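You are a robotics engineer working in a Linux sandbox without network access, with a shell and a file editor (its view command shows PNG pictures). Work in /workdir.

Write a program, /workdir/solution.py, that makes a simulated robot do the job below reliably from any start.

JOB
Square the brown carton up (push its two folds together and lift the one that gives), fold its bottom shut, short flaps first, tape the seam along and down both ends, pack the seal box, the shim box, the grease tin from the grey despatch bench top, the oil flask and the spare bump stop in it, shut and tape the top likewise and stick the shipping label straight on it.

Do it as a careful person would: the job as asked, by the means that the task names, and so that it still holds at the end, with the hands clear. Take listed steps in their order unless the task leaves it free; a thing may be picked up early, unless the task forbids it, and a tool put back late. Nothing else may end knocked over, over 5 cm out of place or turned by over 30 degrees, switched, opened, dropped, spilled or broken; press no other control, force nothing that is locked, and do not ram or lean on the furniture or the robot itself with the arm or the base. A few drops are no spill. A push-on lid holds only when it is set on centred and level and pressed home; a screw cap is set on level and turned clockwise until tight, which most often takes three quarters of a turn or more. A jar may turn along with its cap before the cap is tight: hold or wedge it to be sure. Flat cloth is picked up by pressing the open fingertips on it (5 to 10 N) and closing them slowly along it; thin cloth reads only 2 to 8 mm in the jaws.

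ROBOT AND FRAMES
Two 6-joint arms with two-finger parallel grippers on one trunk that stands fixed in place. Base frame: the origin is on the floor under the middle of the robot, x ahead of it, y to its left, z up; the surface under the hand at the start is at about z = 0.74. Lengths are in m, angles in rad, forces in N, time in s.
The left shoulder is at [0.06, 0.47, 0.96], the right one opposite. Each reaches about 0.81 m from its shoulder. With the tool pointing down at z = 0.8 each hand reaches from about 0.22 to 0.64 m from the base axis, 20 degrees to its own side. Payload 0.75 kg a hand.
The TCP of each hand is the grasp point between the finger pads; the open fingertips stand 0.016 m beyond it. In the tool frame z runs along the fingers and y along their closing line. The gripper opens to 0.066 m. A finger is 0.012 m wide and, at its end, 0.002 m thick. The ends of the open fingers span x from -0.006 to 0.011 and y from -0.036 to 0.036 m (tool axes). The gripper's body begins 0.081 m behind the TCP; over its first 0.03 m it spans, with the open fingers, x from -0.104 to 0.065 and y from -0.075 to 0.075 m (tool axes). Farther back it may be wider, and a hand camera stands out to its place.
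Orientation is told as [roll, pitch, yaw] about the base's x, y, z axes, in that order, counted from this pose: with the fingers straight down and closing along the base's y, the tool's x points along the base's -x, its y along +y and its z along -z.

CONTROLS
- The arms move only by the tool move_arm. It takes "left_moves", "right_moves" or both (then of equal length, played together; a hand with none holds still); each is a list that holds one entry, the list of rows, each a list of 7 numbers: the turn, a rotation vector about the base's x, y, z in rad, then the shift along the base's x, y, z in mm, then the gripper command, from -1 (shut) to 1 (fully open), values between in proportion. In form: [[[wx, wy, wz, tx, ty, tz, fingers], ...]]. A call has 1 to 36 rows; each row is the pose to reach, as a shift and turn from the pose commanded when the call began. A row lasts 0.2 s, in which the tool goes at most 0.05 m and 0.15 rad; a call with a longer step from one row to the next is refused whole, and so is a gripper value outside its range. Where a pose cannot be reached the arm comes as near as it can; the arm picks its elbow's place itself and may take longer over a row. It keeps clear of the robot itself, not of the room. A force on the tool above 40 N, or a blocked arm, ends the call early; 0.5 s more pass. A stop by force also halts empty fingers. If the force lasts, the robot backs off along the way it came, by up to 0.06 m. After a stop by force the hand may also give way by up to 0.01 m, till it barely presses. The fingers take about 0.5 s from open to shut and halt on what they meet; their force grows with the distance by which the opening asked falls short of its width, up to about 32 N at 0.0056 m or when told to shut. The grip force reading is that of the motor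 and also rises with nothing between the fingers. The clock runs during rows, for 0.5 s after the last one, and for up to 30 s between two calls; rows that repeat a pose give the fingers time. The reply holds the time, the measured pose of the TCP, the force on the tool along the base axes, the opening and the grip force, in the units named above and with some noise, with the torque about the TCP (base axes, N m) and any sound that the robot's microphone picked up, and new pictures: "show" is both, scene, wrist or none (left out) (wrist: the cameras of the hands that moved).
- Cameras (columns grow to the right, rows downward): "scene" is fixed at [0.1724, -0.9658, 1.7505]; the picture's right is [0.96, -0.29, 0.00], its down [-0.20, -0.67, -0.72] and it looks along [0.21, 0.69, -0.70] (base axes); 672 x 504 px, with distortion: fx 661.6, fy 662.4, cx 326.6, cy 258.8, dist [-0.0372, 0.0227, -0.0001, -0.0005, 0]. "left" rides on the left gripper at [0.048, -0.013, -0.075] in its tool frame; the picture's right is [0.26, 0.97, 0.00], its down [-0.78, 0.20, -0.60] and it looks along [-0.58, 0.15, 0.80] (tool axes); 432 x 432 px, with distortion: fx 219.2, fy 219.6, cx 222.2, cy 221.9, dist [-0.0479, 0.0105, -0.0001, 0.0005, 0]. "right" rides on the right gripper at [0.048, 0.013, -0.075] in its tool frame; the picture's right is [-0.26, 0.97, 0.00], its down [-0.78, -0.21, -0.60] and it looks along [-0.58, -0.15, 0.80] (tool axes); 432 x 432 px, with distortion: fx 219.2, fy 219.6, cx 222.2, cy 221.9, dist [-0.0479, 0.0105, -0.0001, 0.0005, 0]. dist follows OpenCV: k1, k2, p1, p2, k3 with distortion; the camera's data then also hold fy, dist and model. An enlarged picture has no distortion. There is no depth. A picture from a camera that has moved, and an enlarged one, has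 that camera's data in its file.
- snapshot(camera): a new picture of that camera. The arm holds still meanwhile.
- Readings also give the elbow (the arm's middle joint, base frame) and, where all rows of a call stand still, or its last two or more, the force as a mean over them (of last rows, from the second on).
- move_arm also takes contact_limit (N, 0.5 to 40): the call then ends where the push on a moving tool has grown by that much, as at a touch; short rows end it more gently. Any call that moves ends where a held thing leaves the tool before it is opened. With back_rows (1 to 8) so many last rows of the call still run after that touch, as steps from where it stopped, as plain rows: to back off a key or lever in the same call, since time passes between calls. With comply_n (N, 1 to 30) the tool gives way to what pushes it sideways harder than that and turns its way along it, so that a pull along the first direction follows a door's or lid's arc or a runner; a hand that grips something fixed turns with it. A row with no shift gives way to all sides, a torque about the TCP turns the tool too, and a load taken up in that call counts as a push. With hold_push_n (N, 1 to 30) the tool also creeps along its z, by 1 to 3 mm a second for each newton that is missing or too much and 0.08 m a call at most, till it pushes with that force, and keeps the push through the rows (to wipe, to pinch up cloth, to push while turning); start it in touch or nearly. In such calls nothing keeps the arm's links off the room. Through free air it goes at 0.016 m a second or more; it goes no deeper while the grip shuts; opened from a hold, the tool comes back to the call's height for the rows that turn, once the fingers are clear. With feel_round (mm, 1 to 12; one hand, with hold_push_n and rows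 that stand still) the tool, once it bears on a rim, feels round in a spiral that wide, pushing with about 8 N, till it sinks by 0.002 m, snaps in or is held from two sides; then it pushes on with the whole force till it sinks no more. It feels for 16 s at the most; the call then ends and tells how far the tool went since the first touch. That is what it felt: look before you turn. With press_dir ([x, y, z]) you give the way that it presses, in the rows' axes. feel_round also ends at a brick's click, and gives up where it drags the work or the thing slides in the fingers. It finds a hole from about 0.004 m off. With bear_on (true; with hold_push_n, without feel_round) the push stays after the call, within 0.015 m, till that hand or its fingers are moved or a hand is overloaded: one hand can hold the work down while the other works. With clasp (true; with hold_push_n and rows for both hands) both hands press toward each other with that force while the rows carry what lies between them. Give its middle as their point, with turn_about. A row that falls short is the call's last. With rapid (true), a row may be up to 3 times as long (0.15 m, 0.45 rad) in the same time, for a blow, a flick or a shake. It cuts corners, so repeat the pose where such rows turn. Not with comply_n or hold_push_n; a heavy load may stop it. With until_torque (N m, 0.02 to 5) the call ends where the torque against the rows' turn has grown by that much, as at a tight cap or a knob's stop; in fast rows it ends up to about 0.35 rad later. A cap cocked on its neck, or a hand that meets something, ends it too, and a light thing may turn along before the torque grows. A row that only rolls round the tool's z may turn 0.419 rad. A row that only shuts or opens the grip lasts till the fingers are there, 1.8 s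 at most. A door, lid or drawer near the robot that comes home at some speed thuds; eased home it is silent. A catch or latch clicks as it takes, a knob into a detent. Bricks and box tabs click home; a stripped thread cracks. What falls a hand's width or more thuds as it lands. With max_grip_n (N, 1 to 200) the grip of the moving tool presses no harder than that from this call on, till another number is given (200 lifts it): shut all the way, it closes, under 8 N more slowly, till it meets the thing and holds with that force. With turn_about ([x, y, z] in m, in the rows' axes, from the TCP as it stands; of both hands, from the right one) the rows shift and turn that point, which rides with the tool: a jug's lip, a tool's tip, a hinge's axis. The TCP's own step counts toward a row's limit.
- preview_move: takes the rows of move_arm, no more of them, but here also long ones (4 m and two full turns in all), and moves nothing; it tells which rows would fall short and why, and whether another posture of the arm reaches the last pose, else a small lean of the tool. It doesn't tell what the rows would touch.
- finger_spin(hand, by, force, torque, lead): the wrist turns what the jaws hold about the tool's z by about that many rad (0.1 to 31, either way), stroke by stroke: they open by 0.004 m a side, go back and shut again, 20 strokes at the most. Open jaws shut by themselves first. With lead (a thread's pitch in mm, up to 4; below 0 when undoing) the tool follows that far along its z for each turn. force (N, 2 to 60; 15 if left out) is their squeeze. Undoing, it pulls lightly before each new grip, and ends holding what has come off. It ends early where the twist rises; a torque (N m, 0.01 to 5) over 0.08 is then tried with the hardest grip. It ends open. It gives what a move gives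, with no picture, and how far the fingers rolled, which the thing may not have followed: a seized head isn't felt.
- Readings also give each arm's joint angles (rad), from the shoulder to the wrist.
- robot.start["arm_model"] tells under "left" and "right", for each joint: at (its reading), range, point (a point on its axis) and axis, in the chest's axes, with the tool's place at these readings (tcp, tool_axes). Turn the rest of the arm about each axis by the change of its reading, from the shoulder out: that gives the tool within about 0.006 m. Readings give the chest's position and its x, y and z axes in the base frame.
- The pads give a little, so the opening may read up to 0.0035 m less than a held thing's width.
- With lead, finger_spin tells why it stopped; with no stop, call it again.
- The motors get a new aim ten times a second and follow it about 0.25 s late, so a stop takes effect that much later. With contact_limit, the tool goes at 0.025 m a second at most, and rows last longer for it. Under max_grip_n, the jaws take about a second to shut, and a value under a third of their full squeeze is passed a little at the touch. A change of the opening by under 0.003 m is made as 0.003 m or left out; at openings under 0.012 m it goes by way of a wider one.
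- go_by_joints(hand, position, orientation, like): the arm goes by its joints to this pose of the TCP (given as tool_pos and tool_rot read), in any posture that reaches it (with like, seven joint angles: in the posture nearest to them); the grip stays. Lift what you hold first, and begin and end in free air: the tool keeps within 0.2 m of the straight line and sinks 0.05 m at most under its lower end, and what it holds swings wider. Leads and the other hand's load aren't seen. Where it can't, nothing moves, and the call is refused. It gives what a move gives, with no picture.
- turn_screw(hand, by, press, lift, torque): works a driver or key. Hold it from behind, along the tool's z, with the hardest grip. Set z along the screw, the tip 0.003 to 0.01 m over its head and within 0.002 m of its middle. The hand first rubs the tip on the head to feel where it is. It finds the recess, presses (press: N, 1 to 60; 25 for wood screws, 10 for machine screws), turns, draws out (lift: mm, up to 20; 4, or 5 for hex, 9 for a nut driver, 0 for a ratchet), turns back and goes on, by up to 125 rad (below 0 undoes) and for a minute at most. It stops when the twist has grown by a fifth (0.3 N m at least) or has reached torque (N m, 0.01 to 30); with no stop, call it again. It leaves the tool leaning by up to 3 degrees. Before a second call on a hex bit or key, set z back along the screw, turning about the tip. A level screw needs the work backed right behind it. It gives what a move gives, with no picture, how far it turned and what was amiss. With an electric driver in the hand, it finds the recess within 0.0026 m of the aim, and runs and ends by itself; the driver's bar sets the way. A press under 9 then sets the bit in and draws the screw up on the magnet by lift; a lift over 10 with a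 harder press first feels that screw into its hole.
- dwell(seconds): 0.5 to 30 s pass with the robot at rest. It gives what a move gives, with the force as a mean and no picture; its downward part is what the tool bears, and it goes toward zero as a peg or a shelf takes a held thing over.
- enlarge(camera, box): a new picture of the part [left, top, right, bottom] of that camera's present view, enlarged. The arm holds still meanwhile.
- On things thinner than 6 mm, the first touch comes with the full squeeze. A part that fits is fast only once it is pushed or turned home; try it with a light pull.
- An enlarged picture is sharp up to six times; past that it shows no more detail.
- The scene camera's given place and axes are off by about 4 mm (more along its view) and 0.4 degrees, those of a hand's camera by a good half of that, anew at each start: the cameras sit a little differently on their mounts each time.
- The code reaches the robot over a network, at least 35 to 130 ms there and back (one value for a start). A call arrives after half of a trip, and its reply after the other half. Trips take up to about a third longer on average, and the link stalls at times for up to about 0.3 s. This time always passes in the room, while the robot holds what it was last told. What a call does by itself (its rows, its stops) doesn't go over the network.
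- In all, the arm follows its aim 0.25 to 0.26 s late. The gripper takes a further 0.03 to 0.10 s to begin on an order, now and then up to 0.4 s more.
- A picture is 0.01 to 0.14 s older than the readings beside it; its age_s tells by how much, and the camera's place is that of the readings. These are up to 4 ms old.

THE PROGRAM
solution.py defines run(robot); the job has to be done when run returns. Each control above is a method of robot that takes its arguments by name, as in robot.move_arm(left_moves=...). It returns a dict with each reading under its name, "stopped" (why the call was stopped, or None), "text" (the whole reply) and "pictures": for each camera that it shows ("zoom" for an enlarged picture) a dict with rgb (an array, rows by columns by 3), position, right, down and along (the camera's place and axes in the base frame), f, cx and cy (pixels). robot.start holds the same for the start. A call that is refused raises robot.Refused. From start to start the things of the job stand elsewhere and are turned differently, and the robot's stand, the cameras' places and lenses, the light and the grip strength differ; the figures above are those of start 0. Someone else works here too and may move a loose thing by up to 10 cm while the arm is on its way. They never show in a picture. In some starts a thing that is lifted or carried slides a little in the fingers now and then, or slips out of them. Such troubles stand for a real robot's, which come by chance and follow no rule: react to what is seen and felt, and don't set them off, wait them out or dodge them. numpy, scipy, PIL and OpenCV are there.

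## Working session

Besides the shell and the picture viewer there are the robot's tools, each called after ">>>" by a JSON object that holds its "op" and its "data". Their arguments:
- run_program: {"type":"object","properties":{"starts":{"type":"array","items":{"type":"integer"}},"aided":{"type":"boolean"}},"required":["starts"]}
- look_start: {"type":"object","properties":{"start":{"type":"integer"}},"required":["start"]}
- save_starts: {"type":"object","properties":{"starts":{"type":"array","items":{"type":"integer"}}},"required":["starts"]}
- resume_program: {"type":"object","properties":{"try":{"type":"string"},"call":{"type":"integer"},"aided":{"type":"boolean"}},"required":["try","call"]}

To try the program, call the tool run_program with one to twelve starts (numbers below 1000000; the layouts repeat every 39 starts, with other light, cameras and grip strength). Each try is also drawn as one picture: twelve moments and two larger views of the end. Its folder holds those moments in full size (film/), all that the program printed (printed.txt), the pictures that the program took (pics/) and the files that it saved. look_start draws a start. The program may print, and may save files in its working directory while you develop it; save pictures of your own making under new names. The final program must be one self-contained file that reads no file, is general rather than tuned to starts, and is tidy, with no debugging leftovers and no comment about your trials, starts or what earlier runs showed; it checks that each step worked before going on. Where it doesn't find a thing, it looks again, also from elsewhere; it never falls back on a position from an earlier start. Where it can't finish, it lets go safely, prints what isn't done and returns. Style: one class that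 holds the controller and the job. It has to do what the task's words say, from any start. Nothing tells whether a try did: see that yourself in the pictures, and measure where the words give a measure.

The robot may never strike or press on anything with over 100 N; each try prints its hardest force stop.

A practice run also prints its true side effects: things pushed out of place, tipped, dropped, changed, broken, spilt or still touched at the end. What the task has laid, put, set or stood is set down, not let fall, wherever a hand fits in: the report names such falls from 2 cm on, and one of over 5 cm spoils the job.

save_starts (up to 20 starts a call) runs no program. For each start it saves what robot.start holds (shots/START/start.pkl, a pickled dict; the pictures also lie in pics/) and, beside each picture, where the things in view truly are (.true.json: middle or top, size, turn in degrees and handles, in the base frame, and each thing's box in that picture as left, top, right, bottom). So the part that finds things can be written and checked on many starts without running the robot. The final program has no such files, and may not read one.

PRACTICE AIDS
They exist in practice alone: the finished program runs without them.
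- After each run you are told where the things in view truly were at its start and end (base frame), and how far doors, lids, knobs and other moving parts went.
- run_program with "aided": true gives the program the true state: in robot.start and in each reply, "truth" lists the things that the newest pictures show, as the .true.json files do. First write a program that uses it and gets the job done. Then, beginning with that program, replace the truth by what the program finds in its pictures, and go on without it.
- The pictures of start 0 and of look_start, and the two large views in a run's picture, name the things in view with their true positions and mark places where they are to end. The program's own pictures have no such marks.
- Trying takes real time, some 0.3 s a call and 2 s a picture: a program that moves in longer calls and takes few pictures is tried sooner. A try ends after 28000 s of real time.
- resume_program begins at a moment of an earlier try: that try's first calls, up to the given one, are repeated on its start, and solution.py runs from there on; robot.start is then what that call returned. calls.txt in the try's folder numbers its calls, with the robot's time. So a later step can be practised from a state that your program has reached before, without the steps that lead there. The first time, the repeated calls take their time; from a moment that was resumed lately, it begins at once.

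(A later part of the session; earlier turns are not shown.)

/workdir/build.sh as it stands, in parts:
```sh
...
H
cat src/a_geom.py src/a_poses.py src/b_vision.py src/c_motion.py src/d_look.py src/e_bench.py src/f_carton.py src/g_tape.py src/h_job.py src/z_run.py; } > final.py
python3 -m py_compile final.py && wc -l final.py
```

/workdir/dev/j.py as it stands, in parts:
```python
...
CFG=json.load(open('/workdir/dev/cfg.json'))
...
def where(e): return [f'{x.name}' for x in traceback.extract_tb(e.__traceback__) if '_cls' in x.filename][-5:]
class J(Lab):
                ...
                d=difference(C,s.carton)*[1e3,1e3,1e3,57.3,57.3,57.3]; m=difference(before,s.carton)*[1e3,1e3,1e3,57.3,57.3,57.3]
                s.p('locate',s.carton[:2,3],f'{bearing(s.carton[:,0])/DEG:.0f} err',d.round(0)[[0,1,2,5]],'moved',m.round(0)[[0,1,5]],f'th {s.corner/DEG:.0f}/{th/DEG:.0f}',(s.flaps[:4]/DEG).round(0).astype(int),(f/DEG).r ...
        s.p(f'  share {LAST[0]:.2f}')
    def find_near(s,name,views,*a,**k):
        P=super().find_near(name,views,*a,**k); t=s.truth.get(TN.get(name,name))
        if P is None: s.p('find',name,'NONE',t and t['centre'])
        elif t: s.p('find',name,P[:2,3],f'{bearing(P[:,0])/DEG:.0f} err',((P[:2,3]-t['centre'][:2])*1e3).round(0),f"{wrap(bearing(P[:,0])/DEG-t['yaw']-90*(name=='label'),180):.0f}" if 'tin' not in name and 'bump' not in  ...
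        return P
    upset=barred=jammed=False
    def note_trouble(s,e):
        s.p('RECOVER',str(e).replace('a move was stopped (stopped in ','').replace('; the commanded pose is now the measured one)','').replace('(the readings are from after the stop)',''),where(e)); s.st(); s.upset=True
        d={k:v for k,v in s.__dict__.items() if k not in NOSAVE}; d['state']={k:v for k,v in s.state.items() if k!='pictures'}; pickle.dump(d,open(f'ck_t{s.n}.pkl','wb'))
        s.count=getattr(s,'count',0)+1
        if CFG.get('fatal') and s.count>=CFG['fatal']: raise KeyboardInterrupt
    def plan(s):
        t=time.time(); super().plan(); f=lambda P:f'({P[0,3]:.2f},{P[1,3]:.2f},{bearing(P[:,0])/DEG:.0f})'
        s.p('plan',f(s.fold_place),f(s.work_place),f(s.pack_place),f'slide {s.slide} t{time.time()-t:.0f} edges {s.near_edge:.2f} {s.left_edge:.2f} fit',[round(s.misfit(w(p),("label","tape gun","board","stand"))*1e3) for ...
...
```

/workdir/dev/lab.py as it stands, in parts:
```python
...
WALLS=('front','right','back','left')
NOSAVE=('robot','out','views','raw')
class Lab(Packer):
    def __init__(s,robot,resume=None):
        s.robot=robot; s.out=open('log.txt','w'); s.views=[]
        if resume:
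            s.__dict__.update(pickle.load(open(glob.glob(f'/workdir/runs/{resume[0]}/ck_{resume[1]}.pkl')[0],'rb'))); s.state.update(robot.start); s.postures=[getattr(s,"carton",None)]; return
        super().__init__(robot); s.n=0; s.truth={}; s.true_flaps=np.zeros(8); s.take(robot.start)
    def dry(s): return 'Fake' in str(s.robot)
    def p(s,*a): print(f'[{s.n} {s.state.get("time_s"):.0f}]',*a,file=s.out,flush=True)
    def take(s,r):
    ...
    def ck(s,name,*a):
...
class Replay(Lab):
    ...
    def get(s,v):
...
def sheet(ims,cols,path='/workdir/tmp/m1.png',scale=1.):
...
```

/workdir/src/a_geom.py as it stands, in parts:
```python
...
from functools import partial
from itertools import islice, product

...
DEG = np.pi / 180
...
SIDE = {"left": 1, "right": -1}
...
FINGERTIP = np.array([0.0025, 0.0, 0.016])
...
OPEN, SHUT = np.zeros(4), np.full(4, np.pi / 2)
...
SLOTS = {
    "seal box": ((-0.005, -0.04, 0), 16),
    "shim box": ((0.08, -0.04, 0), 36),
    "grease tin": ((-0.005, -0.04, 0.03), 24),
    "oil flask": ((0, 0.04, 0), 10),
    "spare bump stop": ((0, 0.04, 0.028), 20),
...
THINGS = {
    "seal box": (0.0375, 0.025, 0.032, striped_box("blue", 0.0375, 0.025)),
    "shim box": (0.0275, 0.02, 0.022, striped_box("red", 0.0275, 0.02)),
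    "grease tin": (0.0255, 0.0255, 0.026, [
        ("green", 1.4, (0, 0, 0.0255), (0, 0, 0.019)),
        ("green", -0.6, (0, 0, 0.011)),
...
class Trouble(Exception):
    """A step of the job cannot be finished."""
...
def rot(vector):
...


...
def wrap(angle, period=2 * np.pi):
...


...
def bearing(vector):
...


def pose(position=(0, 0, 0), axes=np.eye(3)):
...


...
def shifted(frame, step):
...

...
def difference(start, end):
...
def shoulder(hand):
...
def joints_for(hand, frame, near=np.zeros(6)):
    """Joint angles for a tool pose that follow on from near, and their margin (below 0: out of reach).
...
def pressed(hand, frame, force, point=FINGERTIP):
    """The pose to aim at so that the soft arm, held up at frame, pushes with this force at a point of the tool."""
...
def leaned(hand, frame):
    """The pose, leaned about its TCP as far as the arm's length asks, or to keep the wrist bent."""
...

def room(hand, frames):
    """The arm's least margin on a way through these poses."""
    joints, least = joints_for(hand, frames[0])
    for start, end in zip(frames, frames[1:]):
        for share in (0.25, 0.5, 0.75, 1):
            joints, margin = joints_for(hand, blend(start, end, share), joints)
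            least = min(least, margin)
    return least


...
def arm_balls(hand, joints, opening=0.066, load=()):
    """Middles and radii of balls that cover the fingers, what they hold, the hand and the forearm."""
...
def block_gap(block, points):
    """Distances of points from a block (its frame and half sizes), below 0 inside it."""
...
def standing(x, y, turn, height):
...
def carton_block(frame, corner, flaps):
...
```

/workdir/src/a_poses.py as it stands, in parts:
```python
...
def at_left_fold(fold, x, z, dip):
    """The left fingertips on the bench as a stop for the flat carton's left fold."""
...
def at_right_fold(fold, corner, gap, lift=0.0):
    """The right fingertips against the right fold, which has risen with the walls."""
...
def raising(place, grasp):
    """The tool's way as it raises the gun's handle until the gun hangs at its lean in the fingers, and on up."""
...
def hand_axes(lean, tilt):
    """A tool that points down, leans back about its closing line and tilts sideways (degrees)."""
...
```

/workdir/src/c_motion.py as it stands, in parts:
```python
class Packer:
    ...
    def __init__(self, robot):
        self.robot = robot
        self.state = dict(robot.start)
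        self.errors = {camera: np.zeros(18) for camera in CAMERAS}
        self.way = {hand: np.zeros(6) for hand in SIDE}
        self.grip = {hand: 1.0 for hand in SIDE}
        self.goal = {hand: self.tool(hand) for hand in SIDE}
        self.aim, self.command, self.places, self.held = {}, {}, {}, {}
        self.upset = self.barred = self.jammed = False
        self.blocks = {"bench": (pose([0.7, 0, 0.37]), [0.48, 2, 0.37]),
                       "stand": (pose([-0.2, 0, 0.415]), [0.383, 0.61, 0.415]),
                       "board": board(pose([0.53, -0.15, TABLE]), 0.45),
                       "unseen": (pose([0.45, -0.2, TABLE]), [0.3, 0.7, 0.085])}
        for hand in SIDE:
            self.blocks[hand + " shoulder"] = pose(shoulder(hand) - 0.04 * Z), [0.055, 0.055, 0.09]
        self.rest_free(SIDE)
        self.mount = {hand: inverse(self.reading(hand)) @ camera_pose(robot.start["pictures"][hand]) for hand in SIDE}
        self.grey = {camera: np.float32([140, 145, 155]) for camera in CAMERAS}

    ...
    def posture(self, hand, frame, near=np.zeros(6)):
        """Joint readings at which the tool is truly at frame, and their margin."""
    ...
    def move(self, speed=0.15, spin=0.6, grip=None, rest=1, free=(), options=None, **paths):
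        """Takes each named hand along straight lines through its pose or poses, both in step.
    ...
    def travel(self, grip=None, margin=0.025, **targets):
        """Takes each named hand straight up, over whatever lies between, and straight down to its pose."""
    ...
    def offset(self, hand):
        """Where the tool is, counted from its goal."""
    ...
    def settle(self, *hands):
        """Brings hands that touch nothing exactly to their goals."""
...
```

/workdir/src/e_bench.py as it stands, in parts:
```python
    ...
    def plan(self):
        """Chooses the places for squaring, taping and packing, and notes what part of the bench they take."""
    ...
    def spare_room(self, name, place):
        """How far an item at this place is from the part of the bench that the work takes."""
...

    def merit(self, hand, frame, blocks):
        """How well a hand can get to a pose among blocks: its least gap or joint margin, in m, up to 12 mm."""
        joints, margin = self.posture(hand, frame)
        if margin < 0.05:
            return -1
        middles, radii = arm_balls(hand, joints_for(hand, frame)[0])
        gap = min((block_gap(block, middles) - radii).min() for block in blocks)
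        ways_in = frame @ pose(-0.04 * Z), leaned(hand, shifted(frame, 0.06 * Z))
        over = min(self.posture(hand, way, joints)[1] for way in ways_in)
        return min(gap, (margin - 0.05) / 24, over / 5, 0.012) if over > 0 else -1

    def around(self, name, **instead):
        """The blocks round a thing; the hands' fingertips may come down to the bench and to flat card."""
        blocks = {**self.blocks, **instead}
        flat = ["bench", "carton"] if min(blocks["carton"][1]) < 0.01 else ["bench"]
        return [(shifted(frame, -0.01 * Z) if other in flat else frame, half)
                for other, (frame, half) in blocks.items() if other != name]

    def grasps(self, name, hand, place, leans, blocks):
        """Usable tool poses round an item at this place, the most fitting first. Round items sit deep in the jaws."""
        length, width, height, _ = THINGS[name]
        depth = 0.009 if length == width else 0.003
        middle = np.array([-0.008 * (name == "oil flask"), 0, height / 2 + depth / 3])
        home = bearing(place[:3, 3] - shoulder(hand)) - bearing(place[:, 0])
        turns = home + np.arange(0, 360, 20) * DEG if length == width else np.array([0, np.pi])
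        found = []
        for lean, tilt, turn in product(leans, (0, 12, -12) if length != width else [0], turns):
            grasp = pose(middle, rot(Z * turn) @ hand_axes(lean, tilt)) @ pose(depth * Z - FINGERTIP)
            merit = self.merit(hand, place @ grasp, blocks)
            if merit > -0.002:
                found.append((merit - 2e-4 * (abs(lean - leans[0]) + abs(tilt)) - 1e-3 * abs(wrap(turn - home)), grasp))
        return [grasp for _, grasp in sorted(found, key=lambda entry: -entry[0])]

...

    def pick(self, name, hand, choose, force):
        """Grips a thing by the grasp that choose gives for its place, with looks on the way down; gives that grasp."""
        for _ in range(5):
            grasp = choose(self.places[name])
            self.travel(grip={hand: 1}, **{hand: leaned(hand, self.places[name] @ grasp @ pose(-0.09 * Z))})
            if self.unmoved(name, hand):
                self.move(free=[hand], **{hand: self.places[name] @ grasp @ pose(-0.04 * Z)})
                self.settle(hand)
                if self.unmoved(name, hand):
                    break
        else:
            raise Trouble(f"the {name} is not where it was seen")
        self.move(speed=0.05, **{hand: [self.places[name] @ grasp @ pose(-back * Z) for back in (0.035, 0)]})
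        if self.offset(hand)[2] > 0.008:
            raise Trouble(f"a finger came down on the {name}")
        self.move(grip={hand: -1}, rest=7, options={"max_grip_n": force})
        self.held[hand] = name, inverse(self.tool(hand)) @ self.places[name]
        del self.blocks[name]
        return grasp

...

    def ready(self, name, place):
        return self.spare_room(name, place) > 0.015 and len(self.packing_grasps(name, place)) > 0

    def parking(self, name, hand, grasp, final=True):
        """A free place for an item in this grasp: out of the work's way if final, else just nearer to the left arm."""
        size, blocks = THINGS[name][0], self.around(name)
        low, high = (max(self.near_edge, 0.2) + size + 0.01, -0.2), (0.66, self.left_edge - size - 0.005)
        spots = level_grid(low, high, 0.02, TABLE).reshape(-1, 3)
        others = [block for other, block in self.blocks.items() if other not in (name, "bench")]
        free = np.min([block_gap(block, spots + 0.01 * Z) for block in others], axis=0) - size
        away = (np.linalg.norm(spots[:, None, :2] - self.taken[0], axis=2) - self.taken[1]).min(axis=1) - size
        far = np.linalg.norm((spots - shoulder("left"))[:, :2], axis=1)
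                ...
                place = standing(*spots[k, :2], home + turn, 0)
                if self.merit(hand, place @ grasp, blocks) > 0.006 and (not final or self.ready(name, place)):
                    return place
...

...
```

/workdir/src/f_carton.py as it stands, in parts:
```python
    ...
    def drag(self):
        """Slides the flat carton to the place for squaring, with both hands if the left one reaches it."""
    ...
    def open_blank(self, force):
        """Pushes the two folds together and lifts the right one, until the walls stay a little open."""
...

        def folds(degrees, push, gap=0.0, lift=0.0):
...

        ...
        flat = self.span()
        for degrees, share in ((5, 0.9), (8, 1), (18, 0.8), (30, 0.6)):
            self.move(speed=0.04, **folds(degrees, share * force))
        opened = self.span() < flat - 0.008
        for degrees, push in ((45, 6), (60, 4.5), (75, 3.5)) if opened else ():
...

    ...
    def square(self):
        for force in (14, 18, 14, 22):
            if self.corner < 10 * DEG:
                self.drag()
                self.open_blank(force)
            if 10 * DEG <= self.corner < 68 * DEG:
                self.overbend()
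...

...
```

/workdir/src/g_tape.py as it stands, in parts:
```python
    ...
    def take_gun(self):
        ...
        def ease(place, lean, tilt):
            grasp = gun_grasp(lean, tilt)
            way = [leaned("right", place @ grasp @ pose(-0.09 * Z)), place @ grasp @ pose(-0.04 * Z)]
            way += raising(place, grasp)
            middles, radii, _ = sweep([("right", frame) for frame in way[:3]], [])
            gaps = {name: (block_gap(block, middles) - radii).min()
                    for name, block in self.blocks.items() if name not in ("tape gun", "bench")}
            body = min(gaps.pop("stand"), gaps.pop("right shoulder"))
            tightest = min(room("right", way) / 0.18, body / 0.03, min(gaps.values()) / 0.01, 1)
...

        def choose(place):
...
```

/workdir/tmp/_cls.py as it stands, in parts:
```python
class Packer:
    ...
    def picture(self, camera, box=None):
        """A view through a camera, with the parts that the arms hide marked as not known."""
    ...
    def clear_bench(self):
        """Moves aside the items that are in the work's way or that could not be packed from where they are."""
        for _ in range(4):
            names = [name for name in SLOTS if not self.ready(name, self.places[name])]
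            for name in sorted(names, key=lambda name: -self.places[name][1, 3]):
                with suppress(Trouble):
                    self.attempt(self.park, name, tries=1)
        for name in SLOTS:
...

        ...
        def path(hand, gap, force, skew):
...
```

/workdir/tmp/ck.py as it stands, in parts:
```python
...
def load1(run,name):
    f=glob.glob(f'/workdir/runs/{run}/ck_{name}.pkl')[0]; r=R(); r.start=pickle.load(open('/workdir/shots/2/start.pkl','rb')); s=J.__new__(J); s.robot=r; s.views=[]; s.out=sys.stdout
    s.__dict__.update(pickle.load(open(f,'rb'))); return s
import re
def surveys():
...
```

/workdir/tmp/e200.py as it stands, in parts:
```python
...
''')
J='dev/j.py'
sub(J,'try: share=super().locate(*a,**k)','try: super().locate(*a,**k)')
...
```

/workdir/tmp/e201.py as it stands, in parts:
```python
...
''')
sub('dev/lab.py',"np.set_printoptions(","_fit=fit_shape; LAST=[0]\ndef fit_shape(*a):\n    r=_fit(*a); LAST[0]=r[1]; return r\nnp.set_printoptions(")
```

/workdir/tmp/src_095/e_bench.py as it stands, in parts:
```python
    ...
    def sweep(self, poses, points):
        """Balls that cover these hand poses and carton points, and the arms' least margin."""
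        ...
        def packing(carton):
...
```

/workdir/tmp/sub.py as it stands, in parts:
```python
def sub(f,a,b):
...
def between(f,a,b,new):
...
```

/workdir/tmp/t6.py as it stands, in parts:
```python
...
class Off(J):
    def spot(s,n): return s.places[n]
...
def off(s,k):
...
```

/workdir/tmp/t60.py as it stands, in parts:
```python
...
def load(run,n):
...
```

```bash
cd /workdir && python3 - <<'E'
import sys; sys.path.insert(0,'tmp')
from sub import *
between('src/e_bench.py','    def merit(self','    def around(self','''    def gap(self, hand, frames, blocks):
        """The least gap between these blocks and an arm at any of these poses."""
        middles, radii, _ = sweep([(hand, frame) for frame in frames], [])
        return min((block_gap(block, middles) - radii).min() for block in blocks)

    def merit(self, hand, frame, blocks):
        """How well a hand can get to a pose among blocks: its least gap or joint margin, in m, up to 12 mm."""
        joints, margin = self.posture(hand, frame)
        if margin < 0.05 or (gap := self.gap(hand, [frame], blocks)) < -0.01:
            return -1
        ways_in = [frame @ pose(-0.04 * Z), leaned(hand, shifted(frame, 0.06 * Z)), hovering(hand, frame)]
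        over = min(self.posture(hand, way, joints)[1] for way in ways_in[:2])
        body = self.gap(hand, [frame, *ways_in], [self.blocks["stand"], self.blocks[hand + " shoulder"]])
        return min(gap, body - 0.02, (margin - 0.05) / 24, over / 5, 0.012) if over > 0 else -1

''')
between('src/e_bench.py','    def grasps(self','    def pick(self','''    def grasps(self, name, hand, place, leans, blocks, least=-0.002):
        """Usable tool poses round an item at this place, the most fitting first. Round items sit deep in the jaws."""
        length, width, height, _ = THINGS[name]
        depth = 0.009 if length == width else 0.003
        middle = np.array([-0.008 * (name == "oil flask"), 0, height / 2 + depth / 3])
        home = bearing(place[:3, 3] - shoulder(hand)) - bearing(place[:, 0])
        turns = home + np.arange(0, 360, 20) * DEG if length == width else np.array([0, np.pi])
        found = []
        for lean, tilt, turn in product(leans, (0, 12, -12) if length != width else [0], turns):
            grasp = pose(middle, rot(Z * turn) @ hand_axes(lean, tilt)) @ pose(depth * Z - FINGERTIP)
            merit = self.merit(hand, place @ grasp, blocks)
            merit -= 0.008 * sum(np.linalg.norm(difference(place @ grasp, miss) * [8, 8, 8, 1, 1, 1]) < 0.3
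                                 for miss in self.misses)
            if merit > least:
                found.append((merit - 2e-4 * (abs(lean - leans[0]) + abs(tilt)) - 1e-3 * abs(wrap(turn - home)), grasp))
        return [grasp for _, grasp in sorted(found, key=lambda entry: -entry[0])]

    def packing_grasps(self, name, place, least=-0.002):
        """Grasps by which an item can be set level into the carton when that stands ready for packing."""
        blocks = self.around(name, carton=carton_block(self.pack_place, np.pi / 2, np.r_[OPEN, SHUT]))
        return self.grasps(name, "left", place, SLOTS[name][1] + np.array([0, 10, -10, 20, -20]), blocks, least)

    def unmoved(self, name, hand, slack):
        """Whether the hand's camera shows a thing about where it was; if not, it is looked for."""
        place = self.places[name]
        if self.find_near(name, [self.picture(hand)], place, 0.02, 10, 0.38) is None:
            self.spot(name)
            return False
        return np.abs(difference(place, self.places[name]) * [1, 1, 0, 0, 0, 0.07]).max() < slack

''')
between('src/e_bench.py','        for _ in range(5):\n            grasp = choose','        self.move(grip={hand: -1}, rest=7','''        for slack in (0.009, 0.009, 0.012, 0.016, 0.022):
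            grasp = choose(self.places[name])
            self.travel(grip={hand: 1}, **{hand: hovering(hand, self.places[name] @ grasp)})
            if self.unmoved(name, hand, slack):
                self.move(free=[hand], **{hand: self.places[name] @ grasp @ pose(-0.04 * Z)})
                self.settle(hand)
                if self.unmoved(name, hand, slack):
                    break
        else:
            raise Trouble(f"the {name} is not where it was seen")
        self.move(speed=0.05, **{hand: [self.places[name] @ grasp @ pose(-back * Z) for back in (0.035, 0)]})
        if self.offset(hand)[2] > 0.008:
            self.misses.append(self.goal[hand])
            raise Trouble(f"the fingers did not get down round the {name}")
''')
sub('src/e_bench.py','''    def ready(self, name, place):
        return self.spare_room(name, place) > 0.015 and len(self.packing_grasps(name, place)) > 0
''','''    def ready(self, name, place, least=-0.002):
        return self.spare_room(name, place) > 0.015 and len(self.packing_grasps(name, place, least)) > 0
''')
sub('src/e_bench.py','(not final or self.ready(name, place)):','(not final or self.ready(name, place, 0.005)):')
sub('src/a_geom.py','''def room(hand, frames):''','''def hovering(hand, grasp):
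    """The pose from which a hand looks at what it is about to grip."""
    return leaned(hand, grasp @ pose(-0.09 * Z))


def room(hand, frames):''')
sub('src/g_tape.py','''            way = [leaned("right", place @ grasp @ pose(-0.09 * Z)), place @ grasp @ pose(-0.04 * Z)]
            way += raising(place, grasp)
            middles, radii, _ = sweep([("right", frame) for frame in way[:3]], [])
            gaps = {name: (block_gap(block, middles) - radii).min()
                    for name, block in self.blocks.items() if name not in ("tape gun", "bench")}
''','''            way = [hovering("right", place @ grasp), place @ grasp @ pose(-0.04 * Z), *raising(place, grasp)]
            gaps = {name: self.gap("right", way[:3], [block])
                    for name, block in self.blocks.items() if name not in ("tape gun", "bench")}
''')
sub('src/c_motion.py','''        self.upset = self.barred''','''        self.misses = []
        self.upset = self.barred''')
sub('dev/j.py','    upset=barred=jammed=False','    upset=barred=jammed=False; misses=[]')
E
cat > tmp/t63.py <<'E'
from ck import *
import t6
class Off(t6.Off):
    def draw_out(s,n): s.moves+='D'; raise Trouble('draw')
    def recover(s): s.upset=False
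    def note_trouble(s,e): s.moves+='!'
t6.Off=Off
S=surveys(); print(list(S)); ims=[]
for k in (list(map(int,sys.argv[1:])) or S):
    s=S[k]; print(k,end=' '); s.p=lambda *a:0; s.plan(); ims.append(t6.off(s,k))
sheet(ims[:12],3)
E
cd tmp && time python3 t63.py; python3 --version
```

```text
[0, 1, 2, 3, 4, 5, 6, 7, 8, 9, 10, 11, 12, 13, 14, 15, 16, 17, 18, 19, 20, 21, 22, 23, 25, 27, 29, 37]
0    llll [] 2s
1    llll [] 2s
2    llll [] 2s
3    llllrl [] 4s
4    lllll [] 2s
5    lllll [] 2s
6    lD!lllD!D!D! ['seal box'] 2s
7    llllrl [] 3s
8   TROUBLE the shim box is still in the way
   lllD!lD!D!D! ['shim box'] 3s
9    llll [] 2s
10    llllrl [] 3s
11    lll [] 2s
12   TROUBLE the shim box is still in the way
   lD!D!D!D! ['shim box'] 2s
13    llll [] 2s
14    llll [] 2s
15    lD!lll [] 3s
16   TROUBLE the oil flask is still in the way
   lD!llrlD!D!D! ['oil flask'] 3s
17    llll [] 2s
18   TROUBLE the shim box is still in the way
   lD!lrD!D!D! ['shim box'] 2s
19    lllll [] 2s
20    llllrl [] 5s
21    llD!D!D!D! ['shim box'] 2s
22    lllll [] 2s
23    lllll [] 2s
25    llll [] 2s
27    lll [] 2s
29    llll [] 2s
37    llll [] 2s
Python 3.13.15
real	2m25.648s
user	2m21.010s
sys	0m4.712s
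```

```bash
cd /workdir && cat > tmp/t64.py <<'E'
import sys; sys.path.insert(0,'dev')
from lab import *
from scipy.optimize import differential_evolution
o=[x for x in pickle.load(open('/workdir/runs/118_start12/prev.pkl','rb')) if 'in reach' in x[3] or 'body' in x[3]]
M=np.array([arm_balls('left',x[1])[0] for x in o]); R=arm_balls('left',o[0][1])[1]; bad=np.array(['body' in x[3] for x in o])
def gaps(p):
    a=block_gap((pose([p[0]-.4,0,p[1]-.4]),[.4,.61,.4]),M)-R
    b=block_gap((pose([.06,.47,p[4]-.2]),[p[2],p[3],.2]),M)-R
    return a.min(1),b.min(1)
def cost(p):
    g=np.minimum(*gaps(p)); return (np.where(bad,np.maximum(g+.002,0)*2,np.maximum(.002-g,0))**1).sum()
r=differential_evolution(cost,[(.15,.22),(.78,.87),(.04,.12),(.04,.13),(.85,1.05)],seed=0,maxiter=60,tol=1e-3); print(r.x,r.fun)
a,b=gaps(r.x); g=np.minimum(a,b); print('missed',np.sort(g[bad])[::-1][:12],'false',np.sort(g[~bad])[:40:3]); print((a[bad]<b[bad]).sum(),bad.sum())
A=block_gap((pose([-0.2, 0, 0.415]), [0.383, 0.61, 0.415]),M)-R
k=b>.012
for lo in np.arange(-.01,.03,.004):
    j=k&(A.min(1)>=lo)&(A.min(1)<lo+.004); print(f'{lo:.3f}',j.sum(),bad[j].sum(),np.bincount(A[j&bad].argmin(1),minlength=1).nonzero()[0],end=' | ')
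E
python3 tmp/t64.py
```

```text
[0.177 0.828 0.104 0.061 0.884] 0.21839951279317263
missed [ 0.004  0.003  0.003  0.002  0.002  0.002  0.001  0.    -0.    -0.001 -0.001 -0.001] false [-0.024 -0.008 -0.003 -0.002 -0.001 -0.001  0.     0.     0.001  0.001  0.001  0.002  0.002  0.002]
21 86
-0.010 15 10 [ 0  6  7  8  9 10 15] | -0.006 17 5 [ 6  8 14] | -0.002 22 0 [] | 0.002 22 0 [] | 0.006 29 0 [] | 0.010 22 0 [] | 0.014 30 0 [] | 0.018 23 0 [] | 0.022 41 0 [] | 0.026 40 0 [] | 
```

```bash
cd /workdir && python3 - <<'E'
import sys; sys.path.insert(0,'tmp')
from sub import *
between('src/e_bench.py','    def merit(self','    def around(self','''    def merit(self, hand, frame, blocks):
        """How well a hand can get to a pose among blocks: its least gap or joint margin, in m, up to 12 mm."""
        joints, margin = self.posture(hand, frame)
        if margin < 0.05:
            return -1
        way_in = [frame @ pose(-back * Z) for back in (0, 0.02, 0.04, 0.065)] + [hovering(hand, frame)]
        over = min(self.posture(hand, way, joints)[1] for way in (way_in[2], leaned(hand, shifted(frame, 0.06 * Z))))
        return min(self.gap(hand, way_in, blocks), (margin - 0.05) / 24, over / 5, 0.012) if over > 0 else -1

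''')
sub('src/c_motion.py','''[0.055, 0.055, 0.09]
''','''[0.055, 0.055, 0.09]
            self.blocks[hand + " foot"] = pose(shoulder(hand) - 0.13 * Z), [0.104, 0.062, 0.055]
''')
sub('dev/lab.py','s.postures=[getattr(s,"carton",None)]; return','s.postures=[getattr(s,"carton",None)]; feet(s); return')
sub('dev/lab.py','class Lab(Packer):','''def feet(s):
    for hand in SIDE: s.blocks[hand + " foot"] = pose(shoulder(hand) - 0.13 * Z), [0.104, 0.062, 0.055]
class Lab(Packer):''')
sub('tmp/ck.py',"s.__dict__.update(pickle.load(open(f,'rb'))); return s","s.__dict__.update(pickle.load(open(f,'rb'))); feet(s); return s")
E
cd tmp && time python3 t63.py
```

```text
[0, 1, 2, 3, 4, 5, 6, 7, 8, 9, 10, 11, 12, 13, 14, 15, 16, 17, 18, 19, 20, 21, 22, 23, 25, 27, 29, 37]
0    llll [] 3s
1    llll [] 3s
2    llll [] 3s
3    llllrl [] 4s
4    lllll [] 3s
5    lllll [] 3s
6    lllll [] 3s
7    lllll [] 3s
8    lllll [] 3s
9    lllll [] 3s
10    llllrl [] 4s
11    lll [] 3s
12    ll [] 2s
13    llll [] 3s
14    llll [] 3s
15    llll [] 3s
16    llllrl [] 4s
17    llll [] 3s
18    lllrl [] 4s
19    lllll [] 3s
20    llllrl [] 6s
21    llD!D!D!D! ['shim box'] 2s
22    lllll [] 3s
23    lllll [] 3s
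25    llll [] 2s
27    lll [] 2s
29    llll [] 2s
37    llll [] 3s
real	2m43.045s
user	2m37.410s
sys	0m5.733s
```

```bash
cd /workdir && grep -nE "set_down|shim|RECOVER" runs/108_start21/log.txt | cut -c1-150 | head; echo; sed -n '/CK clear/,$p' runs/114_start25/log.txt | cut -c1-230 | head -40; echo; sed -n '/CK clear/,/CK square/p' runs/109_start25/log.txt | cut -c1-230 | head -20;  grep plan runs/109_start25/log.txt runs/114_start25/log.txt
```

```text
2:[63 102] find shim box [0.564 0.08 ] 92 err [-1. -0.] -1 
14:[79 129] set_down left oil flask [0.397 0.38 ]
19:[100 160] set_down left grease tin [0.295 0.34 ]
20:[108 172] find shim box [0.564 0.079] 92 err [-1. -1.] -1 
21:[112 179] find shim box [0.564 0.079] 92 err [-1. -1.] -1 
22:[116 182] find shim box [0.565 0.08 ] 92 err [-0.  0.] -1 
23:[120 189] find shim box [0.567 0.081] 91 err [-0.  1.] -1 
24:[121 190] set_down left shim box [0.497 0.34 ]
95:[359 623] find shim box [0.496 0.339] 126 err [-2.  0.] 0 
96:[362 627] find shim box [0.496 0.34 ] 126 err [-2.  1.] 0 

[148 238] CK clear 148 real 104
[161 261] locate [ 0.458 -0.173] -93 err [-3. -0. -1.  0.] moved [20. -8. -3.] th 2/2 [0 0 0 0] [0 0 0 0 0 0 0 0]
[161 261]   share 0.91
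[173 279] locate [ 0.446 -0.165] -91 err [-3. -0. -1.  0.] moved [ 8. -0. -1.] th 2/2 [0 0 0 0] [0 0 0 0 0 0 0 0]
[173 279]   share 0.94
[189 308] locate [ 0.448 -0.161] -91 err [-3. -0. -1.  0.] moved [2. 5. 0.] th 2/2 [0 0 0 0] [0 0 0 0 0 0 0 0]
[189 308]   share 0.93
[195 322] RECOVER row 6 (right hand): the arm was blocked (hand on something outside) ['attempt', 'square', 'open_blank', 'move', 'play']
[195 322] L [0.441 0.05  0.754] e[0. 0. 0.] F[-3  1  1] o0.0660 R [ 0.444 -0.378  0.773] e[0. 0. 0.] F[1 0 0] o0.0660
[203 334] locate [ 0.453 -0.167] -92 err [-3.  0. -1.  0.] moved [ 5. -6. -1.] th 2/2 [0 0 0 0] [0 0 0 0 0 0 0 0]
[203 334]   share 0.93
[215 351] locate [ 0.443 -0.164] -91 err [-3. -0. -1.  0.] moved [ 5.  1. -1.] th 1/2 [0 0 0 0] [0 0 0 0 0 0 0 0]
[215 351]   share 0.94
[232 381] locate [ 0.446 -0.162] -91 err [-3.  0. -1.  0.] moved [ 3.  2. -0.] th 1/2 [0 0 0 0] [0 0 0 0 0 0 0 0]
[232 381]   share 0.93
[240 398] RECOVER row 3 (left hand): the arm was blocked (hand on something outside) ['attempt', 'square', 'open_blank', 'move', 'play']
[240 398] L [0.449 0.06  0.755] e[0. 0. 0.] F[0 0 0] o0.0660 R [ 0.442 -0.368  0.782] e[0. 0. 0.] F[0 0 4] o0.0660
[248 409] locate [ 0.441 -0.158] -91 err [-3. -0. -1.  0.] moved [-5.  4.  0.] th 1/2 [0 0 0 0] [0 0 0 0 0 0 0 0]
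[248 409]   share 0.94
[265 439] locate [ 0.443 -0.154] -91 err [-3.  0. -1.  0.] moved [2. 4. 0.] th 1/2 [0 1 0 1] [0 0 0 0 0 0 0 0]
[265 439]   share 0.93
[273 456] RECOVER row 3 (right hand): the arm was blocked (hand on something outside) ['attempt', 'square', 'open_blank', 'move', 'play']
[273 456] L [0.439 0.061 0.754] e[0. 0. 0.] F[-1  1 -1] o0.0660 R [ 0.443 -0.367  0.782] e[0. 0. 0.] F[ 1 -1  0] o0.0660
[281 467] locate [ 0.447 -0.156] -91 err [-3. -0. -1.  0.] moved [ 3. -2. -0.] th 1/2 [0 1 0 1] [0 0 0 0 0 0 0 0]
[281 467]   share 0.93
[299 498] locate [ 0.449 -0.153] -91 err [-3.  0. -1.  0.] moved [2. 3. 0.] th 1/2 [0 1 0 1] [0 0 0 0 0 0 0 0]
[299 498]   share 0.93
[305 513] RECOVER row 6 (left hand): the arm was blocked (hand on something outside) ['attempt', 'square', 'open_blank', 'move', 'play']
[305 513] L [0.453 0.07  0.754] e[0. 0. 0.] F[-3  1  0] o0.0660 R [ 0.442 -0.359  0.774] e[0. 0. 0.] F[2 0 2] o0.0660
[305 513] TROUBLE a move was stopped (stopped in row 6 (left hand): the arm was blocked (hand on something outside); the commanded pose is now the measured one) ['attempt', 'square', 'open_blank', 'move', 'play']
[305 513] L [0.453 0.07  0.754] e[0. 0. 0.] F[-3  1  0] o0.0660 R [ 0.442 -0.359  0.774] e[0. 0. 0.] F[2 0 2] o0.0660

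[151 240] CK clear 151 real 108
[164 263] locate [ 0.461 -0.174] -92 err [-4.  0. -1.  0.] moved [23. -9. -2.] th 2/2 [0 0 0 0] [0 0 0 0 0 0 0 0]
[164 263]   share 0.88
[176 281] locate [ 0.448 -0.168] -91 err [-3.  0. -1.  0.] moved [10. -3. -1.] th 2/2 [0 0 0 0] [0 0 0 0 0 0 0 0]
[176 281]   share 0.94
[197 318] locate [ 0.451 -0.164] -92 err [-4. -1. -1.  0.] moved [ 3.  0. -0.] th 21/21 [0 0 0 0] [1 0 0 0 0 0 0 0]
[197 318]   share 0.93
[214 361] locate [ 0.446 -0.066] -94 err [-4. -0.  0. -0.] moved [ 7. 18. -2.] th 93/93 [0 0 0 0] [1 0 0 0 0 0 0 0]
[214 361]   share 0.88
[215 363] CK square 215 real 113
runs/109_start25/log.txt:[62 102] plan (0.44,0.04,-90) (0.43,-0.06,-38) (0.44,0.01,-69) slide 0 t10 edges 0.33 0.35 fit [0, 23, 0]
runs/114_start25/log.txt:[62 102] plan (0.44,0.04,-90) (0.43,-0.06,-38) (0.44,0.01,-69) slide 0 t7 edges 0.33 0.35 fit [0, 23, 0]
```

```bash
cd /workdir/tmp && cat > t65.py <<'E'
import sys; sys.path.insert(0,'/workdir/dev')
from lab import *
for x,y in ((.36,.04),(.36,.1),(.36,-.1),(.40,.04),(.44,.04)):
    fold=standing(x,y,-90*DEG,0)
    margins = {dip: joints_for("left", at_left_fold(fold, 0, 0, dip * DEG))[1] for dip in range(55, 69)}
    steep = max(margins, key=lambda dip: (min(margins[dip], 0.12), dip))
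    for push in (14,18):
        L,R=at_left_fold(fold,0,0,steep*DEG),at_right_fold(fold,8*DEG,0)
        o=[]
        for h,F,f in (('left',L,push*fold[:3,0]-6*Z),('right',R,-push*fold[:3,0])):
            P=pressed(h,F,f); d=difference(F,P); o+=[(d[:3]*1e3).round(0),round(np.linalg.norm(d[3:]),3),(joints_for(h,P)[0]-joints_for(h,F)[0]).round(2)]
        print(x,y,steep,push,*o)
E
python3 t65.py; cd ..; grep -h "blocked" runs/1*/log.txt | cut -c1-170 | sort | uniq | head -30; grep -l "blocked" runs/*/log.txt | tr '\n' ' '
```

```text
0.36 0.04 68 14 [-34. -28.   2.] 0.074 [ 0.08  0.   -0.01  0.01 -0.   -0.  ] [-7. 27.  2.] 0.069 [ 0.08 -0.   -0.    0.02  0.    0.  ]
0.36 0.04 68 18 [-43. -37.   5.] 0.095 [ 0.11  0.   -0.01  0.02 -0.01 -0.  ] [-10.  35.   2.] 0.089 [ 0.11 -0.   -0.    0.03  0.    0.  ]
0.36 0.1 68 14 [-29. -28.   2.] 0.073 [ 0.08  0.   -0.01  0.01 -0.   -0.  ] [-10.  28.   3.] 0.069 [ 0.08 -0.   -0.01  0.02  0.    0.  ]
0.36 0.1 68 18 [-36. -37.   4.] 0.094 [ 0.11  0.   -0.01  0.02 -0.   -0.  ] [-14.  36.   4.] 0.089 [ 0.11 -0.   -0.01  0.03  0.    0.  ]
0.36 -0.1 68 14 [-48. -26.   0.] 0.078 [ 0.08  0.   -0.01  0.01 -0.01 -0.  ] [-1. 29. -1.] 0.072 [0.08 0.   0.01 0.02 0.01 0.  ]
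0.36 -0.1 68 18 [-62. -35.   4.] 0.101 [ 0.11  0.   -0.01  0.02 -0.01 -0.  ] [-2. 37. -2.] 0.093 [0.11 0.   0.01 0.03 0.01 0.  ]
0.4 0.04 68 14 [-40. -34.   1.] 0.084 [ 0.1   0.   -0.01  0.02 -0.   -0.  ] [-9. 35.  2.] 0.079 [ 0.1  -0.   -0.    0.02  0.    0.  ]
0.4 0.04 68 18 [-51. -44.   4.] 0.109 [ 0.12  0.   -0.01  0.02 -0.01 -0.  ] [-13.  45.   2.] 0.102 [ 0.12 -0.   -0.    0.03  0.    0.  ]
0.44 0.04 68 14 [-46. -41.  -0.] 0.096 [ 0.11  0.01 -0.01  0.02 -0.   -0.  ] [-11.  43.   2.] 0.09 [ 0.11 -0.   -0.    0.03  0.    0.  ]
0.44 0.04 68 18 [-59. -53.   3.] 0.123 [ 0.14  0.   -0.01  0.03 -0.01 -0.  ] [-15.  55.   2.] 0.115 [ 0.14 -0.   -0.    0.03  0.    0.  ]
[195 322] RECOVER row 6 (right hand): the arm was blocked (hand on something outside) ['attempt', 'square', 'open_blank', 'move', 'play']
[240 398] RECOVER row 3 (left hand): the arm was blocked (hand on something outside) ['attempt', 'square', 'open_blank', 'move', 'play']
[273 456] RECOVER row 3 (right hand): the arm was blocked (hand on something outside) ['attempt', 'square', 'open_blank', 'move', 'play']
[305 513] RECOVER row 6 (left hand): the arm was blocked (hand on something outside) ['attempt', 'square', 'open_blank', 'move', 'play']
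[305 513] TROUBLE a move was stopped (stopped in row 6 (left hand): the arm was blocked (hand on something outside); the commanded pose is now the measured one) ['attempt
[341 541] RECOVER a move was stopped (stopped in row 8 (left hand): the arm was blocked (hand on something outside); the commanded pose is now the measured one) ['attempt
[341 541] text stopped in row 8 (left hand): the arm was blocked (hand on something outside); the commanded pose is now the measured one
[442 722] RECOVER a move was stopped (stopped in row 3 (left hand): the arm was blocked (hand on something outside); the commanded pose is now the measured one) ['attempt
[442 722] TROUBLE a move was stopped (stopped in row 3 (left hand): the arm was blocked (hand on something outside); the commanded pose is now the measured one) ['attempt
[442 722] text stopped in row 3 (left hand): the arm was blocked (hand on something outside); the commanded pose is now the measured one
[703 1228] RECOVER a move was stopped (stopped in row 6 (left hand): the arm was blocked (hand on something outside); the commanded pose is now the measured one) ['attemp
[703 1228] text stopped in row 6 (left hand): the arm was blocked (hand on something outside); the commanded pose is now the measured one
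runs/022_start21/log.txt runs/030_start21/log.txt runs/056_start0/log.txt runs/100_start10/log.txt runs/100_start7/log.txt runs/105_start14/log.txt runs/114_start25/log.txt 
```

```bash
cd /workdir && python3 - <<'E'
import sys; sys.path.insert(0,'tmp')
from sub import *
sub('src/f_carton.py','''        for degrees, share in ((5, 0.9), (8, 1), (18, 0.8), (30, 0.6)):
            self.move(speed=0.04, **folds(degrees, share * force))
''','''        way = [folds(degrees, share * force) for degrees, share in ((5, 0.9), (8, 1), (18, 0.8), (30, 0.55))]
        self.move(speed=0.03, **{hand: [station[hand] for station in way] for hand in SIDE})
''')
sub('src/f_carton.py','''        for force in (14, 18, 14, 22):
            if self.corner < 10 * DEG:
                self.drag()
                self.open_blank(force)
''','''        for _ in range(4):
            if self.corner < 10 * DEG:
                self.drag()
                self.open_blank(next(self.fold_pushes))
''')
sub('src/c_motion.py','''        self.misses = []
''','''        self.misses, self.fold_pushes = [], cycle((14, 17, 11, 20))
''')
sub('src/a_geom.py','import islice, product','import cycle, islice, product')
sub('dev/j.py','misses=[]','misses=[]; fold_pushes=cycle(CFG.get("pushes",(14,17,11,20)))')
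sub('dev/lab.py',"NOSAVE=('robot',","NOSAVE=('fold_pushes','robot',")
E
./cfg.sh '{"resume":["114_start25","clear"],"stop":"square","fatal":3,"verbose":["square"]}'
```

```text
(no output)
```

>>> {"op": "resume_program", "data": {"try": "114_start25", "call": 148, "aided": true}}

```text
start 25: the program ran to its end; ended at 405 s after 87 calls; force stops 0; side effects: none; picture: runs/119_start25/film.png
truly, at the start (base frame, m): seal box middle [0.442, 0.228, 0.756], turned -107.0 degrees; brown carton inside top [0.479, -0.172, 0.828], turned -84.0 degrees; shim box middle [0.398, 0.067, 0.751], turned -97.0 degrees; grease tin middle [0.484, 0.124, 0.753], turned -28.0 degrees; oil flask middle [0.558, 0.219, 0.755], turned 172.0 degrees; spare bump stop middle [0.541, 0.007, 0.76], turned 117.0 degrees; shipping label middle [0.674, 0.161, 0.815], turned -79.0 degrees; brown carton front bottom flap middle [0.43, -0.177, 0.742], turned to 0.0 degrees (shut 90.0, open 0.0); brown carton left bottom flap middle [0.431, -0.142, 0.749], turned to 0.0 degrees (shut 90.0, open 0.0); brown carton back bottom flap middle [0.447, -0.346, 0.752], turned to 0.0 degrees (shut 90.0, open 0.0); brown carton left wall middle [0.52, -0.133, 0.749], turned to 2.0 degrees (shut 90.0, open 0.0); brown carton right bottom flap middle [0.455, -0.381, 0.745], turned to -0.0 degrees (shut 90.0, open 0.0); brown carton back wall middle [0.541, -0.337, 0.752], turned to 178.0 degrees (shut 90.0, open 0.0); brown carton right wall middle [0.544, -0.372, 0.745], turned to 2.0 degrees (shut 90.0, open 0.0); brown carton left top flap middle [0.61, -0.124, 0.749], turned to 0.0 degrees (shut 90.0, open 0.0); brown carton front top flap middle [0.617, -0.158, 0.742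], turned to 0.0 degrees (shut 90.0, open 0.0)
truly, at the end (base frame, m): brown carton middle [0.457, -0.066, 0.742], turned -90.0 degrees; seal box middle [0.465, 0.3, 0.756], turned -23.0 degrees; shim box middle [0.653, 0.28, 0.751], turned -65.0 degrees; grease tin middle [0.57, 0.302, 0.753], turned -48.0 degrees; oil flask middle [0.558, 0.219, 0.755], turned 172.0 degrees; shipping label middle [0.674, 0.161, 0.815], turned -79.0 degrees; brown carton left bottom flap middle [0.367, 0.061, 0.828], turned to 0.0 degrees (shut 90.0, open 0.0); brown carton back bottom flap middle [0.363, -0.056, 0.915], turned to 0.3 degrees (shut 90.0, open 0.0); brown carton left wall middle [0.457, 0.061, 0.828], turned to 93.0 degrees (shut 90.0, open 0.0); brown carton back wall middle [0.457, -0.057, 0.915], turned to 87.0 degrees (shut 90.0, open 0.0); brown carton right bottom flap middle [0.367, -0.183, 0.828], turned to 0.0 degrees (shut 90.0, open 0.0); brown carton left top flap middle [0.547, 0.06, 0.828], turned to 0.1 degrees (shut 90.0, open 0.0); brown carton right wall middle [0.457, -0.183, 0.829], turned to 93.0 degrees (shut 90.0, open 0.0); brown carton back top flap middle [0.551, -0.057, 0.915], turned to 0.1 degrees (shut 90.0, open 0.0)
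truly, parts that move: brown carton front bottom flap turns from 90 (shut) to 0 (open) degrees: 0 at the start, 0 to 0.4 on the way, 0.4 at the end; brown carton left bottom flap turns from 90 (shut) to 0 (open) degrees: 0 at the start, 0 to 0 on the way, 0 at the end; brown carton back bottom flap turns from 90 (shut) to 0 (open) degrees: 0 at the start, 0 to 0.3 on the way, 0.3 at the end; brown carton left wall turns from 90 (shut) to 0 (open) degrees: 2 at the start, 2 to 135 on the way, 93 at the end; brown carton right bottom flap turns from 90 (shut) to 0 (open) degrees: -0 at the start, -0 to -0 on the way, 0 at the end; brown carton back wall turns from 90 (shut) to 0 (open) degrees: 178 at the start, 45 to 178 on the way, 87 at the end; brown carton right wall turns from 90 (shut) to 0 (open) degrees: 2 at the start, 2 to 135 on the way, 93 at the end; brown carton left top flap turns from 90 (shut) to 0 (open) degrees: 0 at the start, 0 to 0.1 on the way, 0.1 at the end
```

```bash
cd /workdir && grep -E "open_blank|locate|RECOVER|CK" runs/119_start25/log.txt | cut -c1-200
```

```text
[161 261] locate [ 0.464 -0.177] -92 err [-3. -0. -1.  0.] moved [ 26. -12.  -2.] th 2/2 [0 0 0 0] [0 0 0 0 0 0 0 0]
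[173 279] locate [ 0.445 -0.167] -91 err [-3. -0. -1.  0.] moved [ 7. -2. -1.] th 2/2 [0 0 0 0] [0 0 0 0 0 0 0 0]
[175 286]   open_blank 0.4411 L [0.448 0.063 0.768] e[ 1.  0. -0.] F[ 1 -2  3] o0.0660 R [ 0.445 -0.389  0.769] e[ 2. -0. -0.] F[0 0 4] o0.0660
[178 290]   open_blank 0.4429 L [0.444 0.065 0.753] e[ 1. -1.  7.] F[-5  5 11] o0.0656 R [ 0.439 -0.388  0.756] e[-1.  1.  1.] F[ 2 -1  5] o0.0660
[179 293]   open_blank 0.4191 L [0.438 0.049 0.754] e[19. 20.  2.] F[-7 15  9] o0.0660 R [ 0.44  -0.38   0.756] e[  5. -26.  -0.] F[ -7 -13   6] o0.0660
[180 297]   open_blank 0.4187 L [0.439 0.05  0.754] e[19. 21.  2.] F[-6 13 10] o0.0660 R [ 0.443 -0.369  0.843] e[  7. -38.  -1.] F[  1 -16  -2] o0.0660
[181 299]   open_blank 0.4195 L [0.447 0.052 0.76 ] e[ 0. -0.  2.] F[ 0 -1 -6] o0.0660 R [ 0.44  -0.378  0.759] e[-3.  1. -0.] F[0 1 3] o0.0660
[182 301]   open_blank 0.4785 L [0.446 0.081 0.786] e[-2. -1. -0.] F[ 8 -7 -5] o0.0660 R [ 0.439 -0.408  0.787] e[-3.  1. -1.] F[ 8  0 -5] o0.0660
[188 308] locate [ 0.448 -0.164] -91 err [-3. -1. -1.  0.] moved [ 3.  2. -1.] th 2/2 [0 0 0 0] [0 0 0 0 0 0 0 0]
[200 325] locate [ 0.442 -0.165] -91 err [-3.  0. -1.  0.] moved [ 4.  0. -1.] th 1/2 [0 0 0 0] [0 0 0 0 0 0 0 0]
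[202 332]   open_blank 0.4401 L [0.447 0.064 0.769] e[-1. -1.  0.] F[1 0 3] o0.0660 R [ 0.438 -0.387  0.77 ] e[ 1. -0.  1.] F[ 2 -1  4] o0.0660
[203 334]   open_blank 0.4417 L [0.445 0.066 0.754] e[ 1. -2.  7.] F[-9  7 11] o0.0655 R [ 0.435 -0.386  0.756] e[0. 1. 1.] F[0 0 5] o0.0660
[204 337]   open_blank 0.4190 L [0.447 0.059 0.754] e[28. 28.  2.] F[-6 16 10] o0.0660 R [ 0.436 -0.37   0.756] e[  6. -18.  -0.] F[-11 -10   6] o0.0660
[205 341]   open_blank 0.4017 L [0.446 0.056 0.754] e[31. 30.  1.] F[-6 17  9] o0.0660 R [ 0.438 -0.346  0.846] e[  8. -21.   2.] F[-2 -9 -3] o0.0660
[206 343]   open_blank 0.3819 L [0.445 0.055 0.753] e[20. 16.  4.] F[ 8  0 -2] o0.0660 R [ 0.438 -0.318  0.881] e[  6. -10.   2.] F[-1 -5 -4] o0.0660
[207 345]   open_blank 0.3570 L [0.444 0.055 0.753] e[14. 10.  5.] F[ 9 -3 -4] o0.0660 R [ 0.436 -0.281  0.909] e[ 3. -4.  3.] F[-2 -3 -6] o0.0660
[208 347]   open_blank 0.3256 L [0.44  0.053 0.752] e[8. 4. 5.] F[0 2 6] o0.0660 R [ 0.438 -0.242  0.922] e[ 3. -2. -1.] F[-10  -6  -2] o0.0660
[209 350]   open_blank 0.4111 L [0.448 0.054 0.758] e[ 1.  0. -0.] F[-7  6  1] o0.0660 R [ 0.438 -0.361  0.831] e[ 0.  0. -0.] F[3 0 3] o0.0660
[210 352]   open_blank 0.4689 L [0.45  0.084 0.788] e[ 2. -0.  1.] F[ 9 -7 -6] o0.0660 R [ 0.437 -0.39   0.859] e[-0.  1.  0.] F[-1  1 -7] o0.0660
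[217 360] locate [ 0.444 -0.159] -91 err [-3. -1. -1.  0.] moved [1. 2. 0.] th 20/21 [0 0 0 0] [0 0 0 0 0 0 0 0]
[233 401] locate [ 0.453 -0.061] -90 err [-4. -0.  0. -0.] moved [ 8. 18.  1.] th 93/93 [0 0 0 0] [0 0 0 0 0 0 0 0]
[234 403] CK square 234 real 168
```

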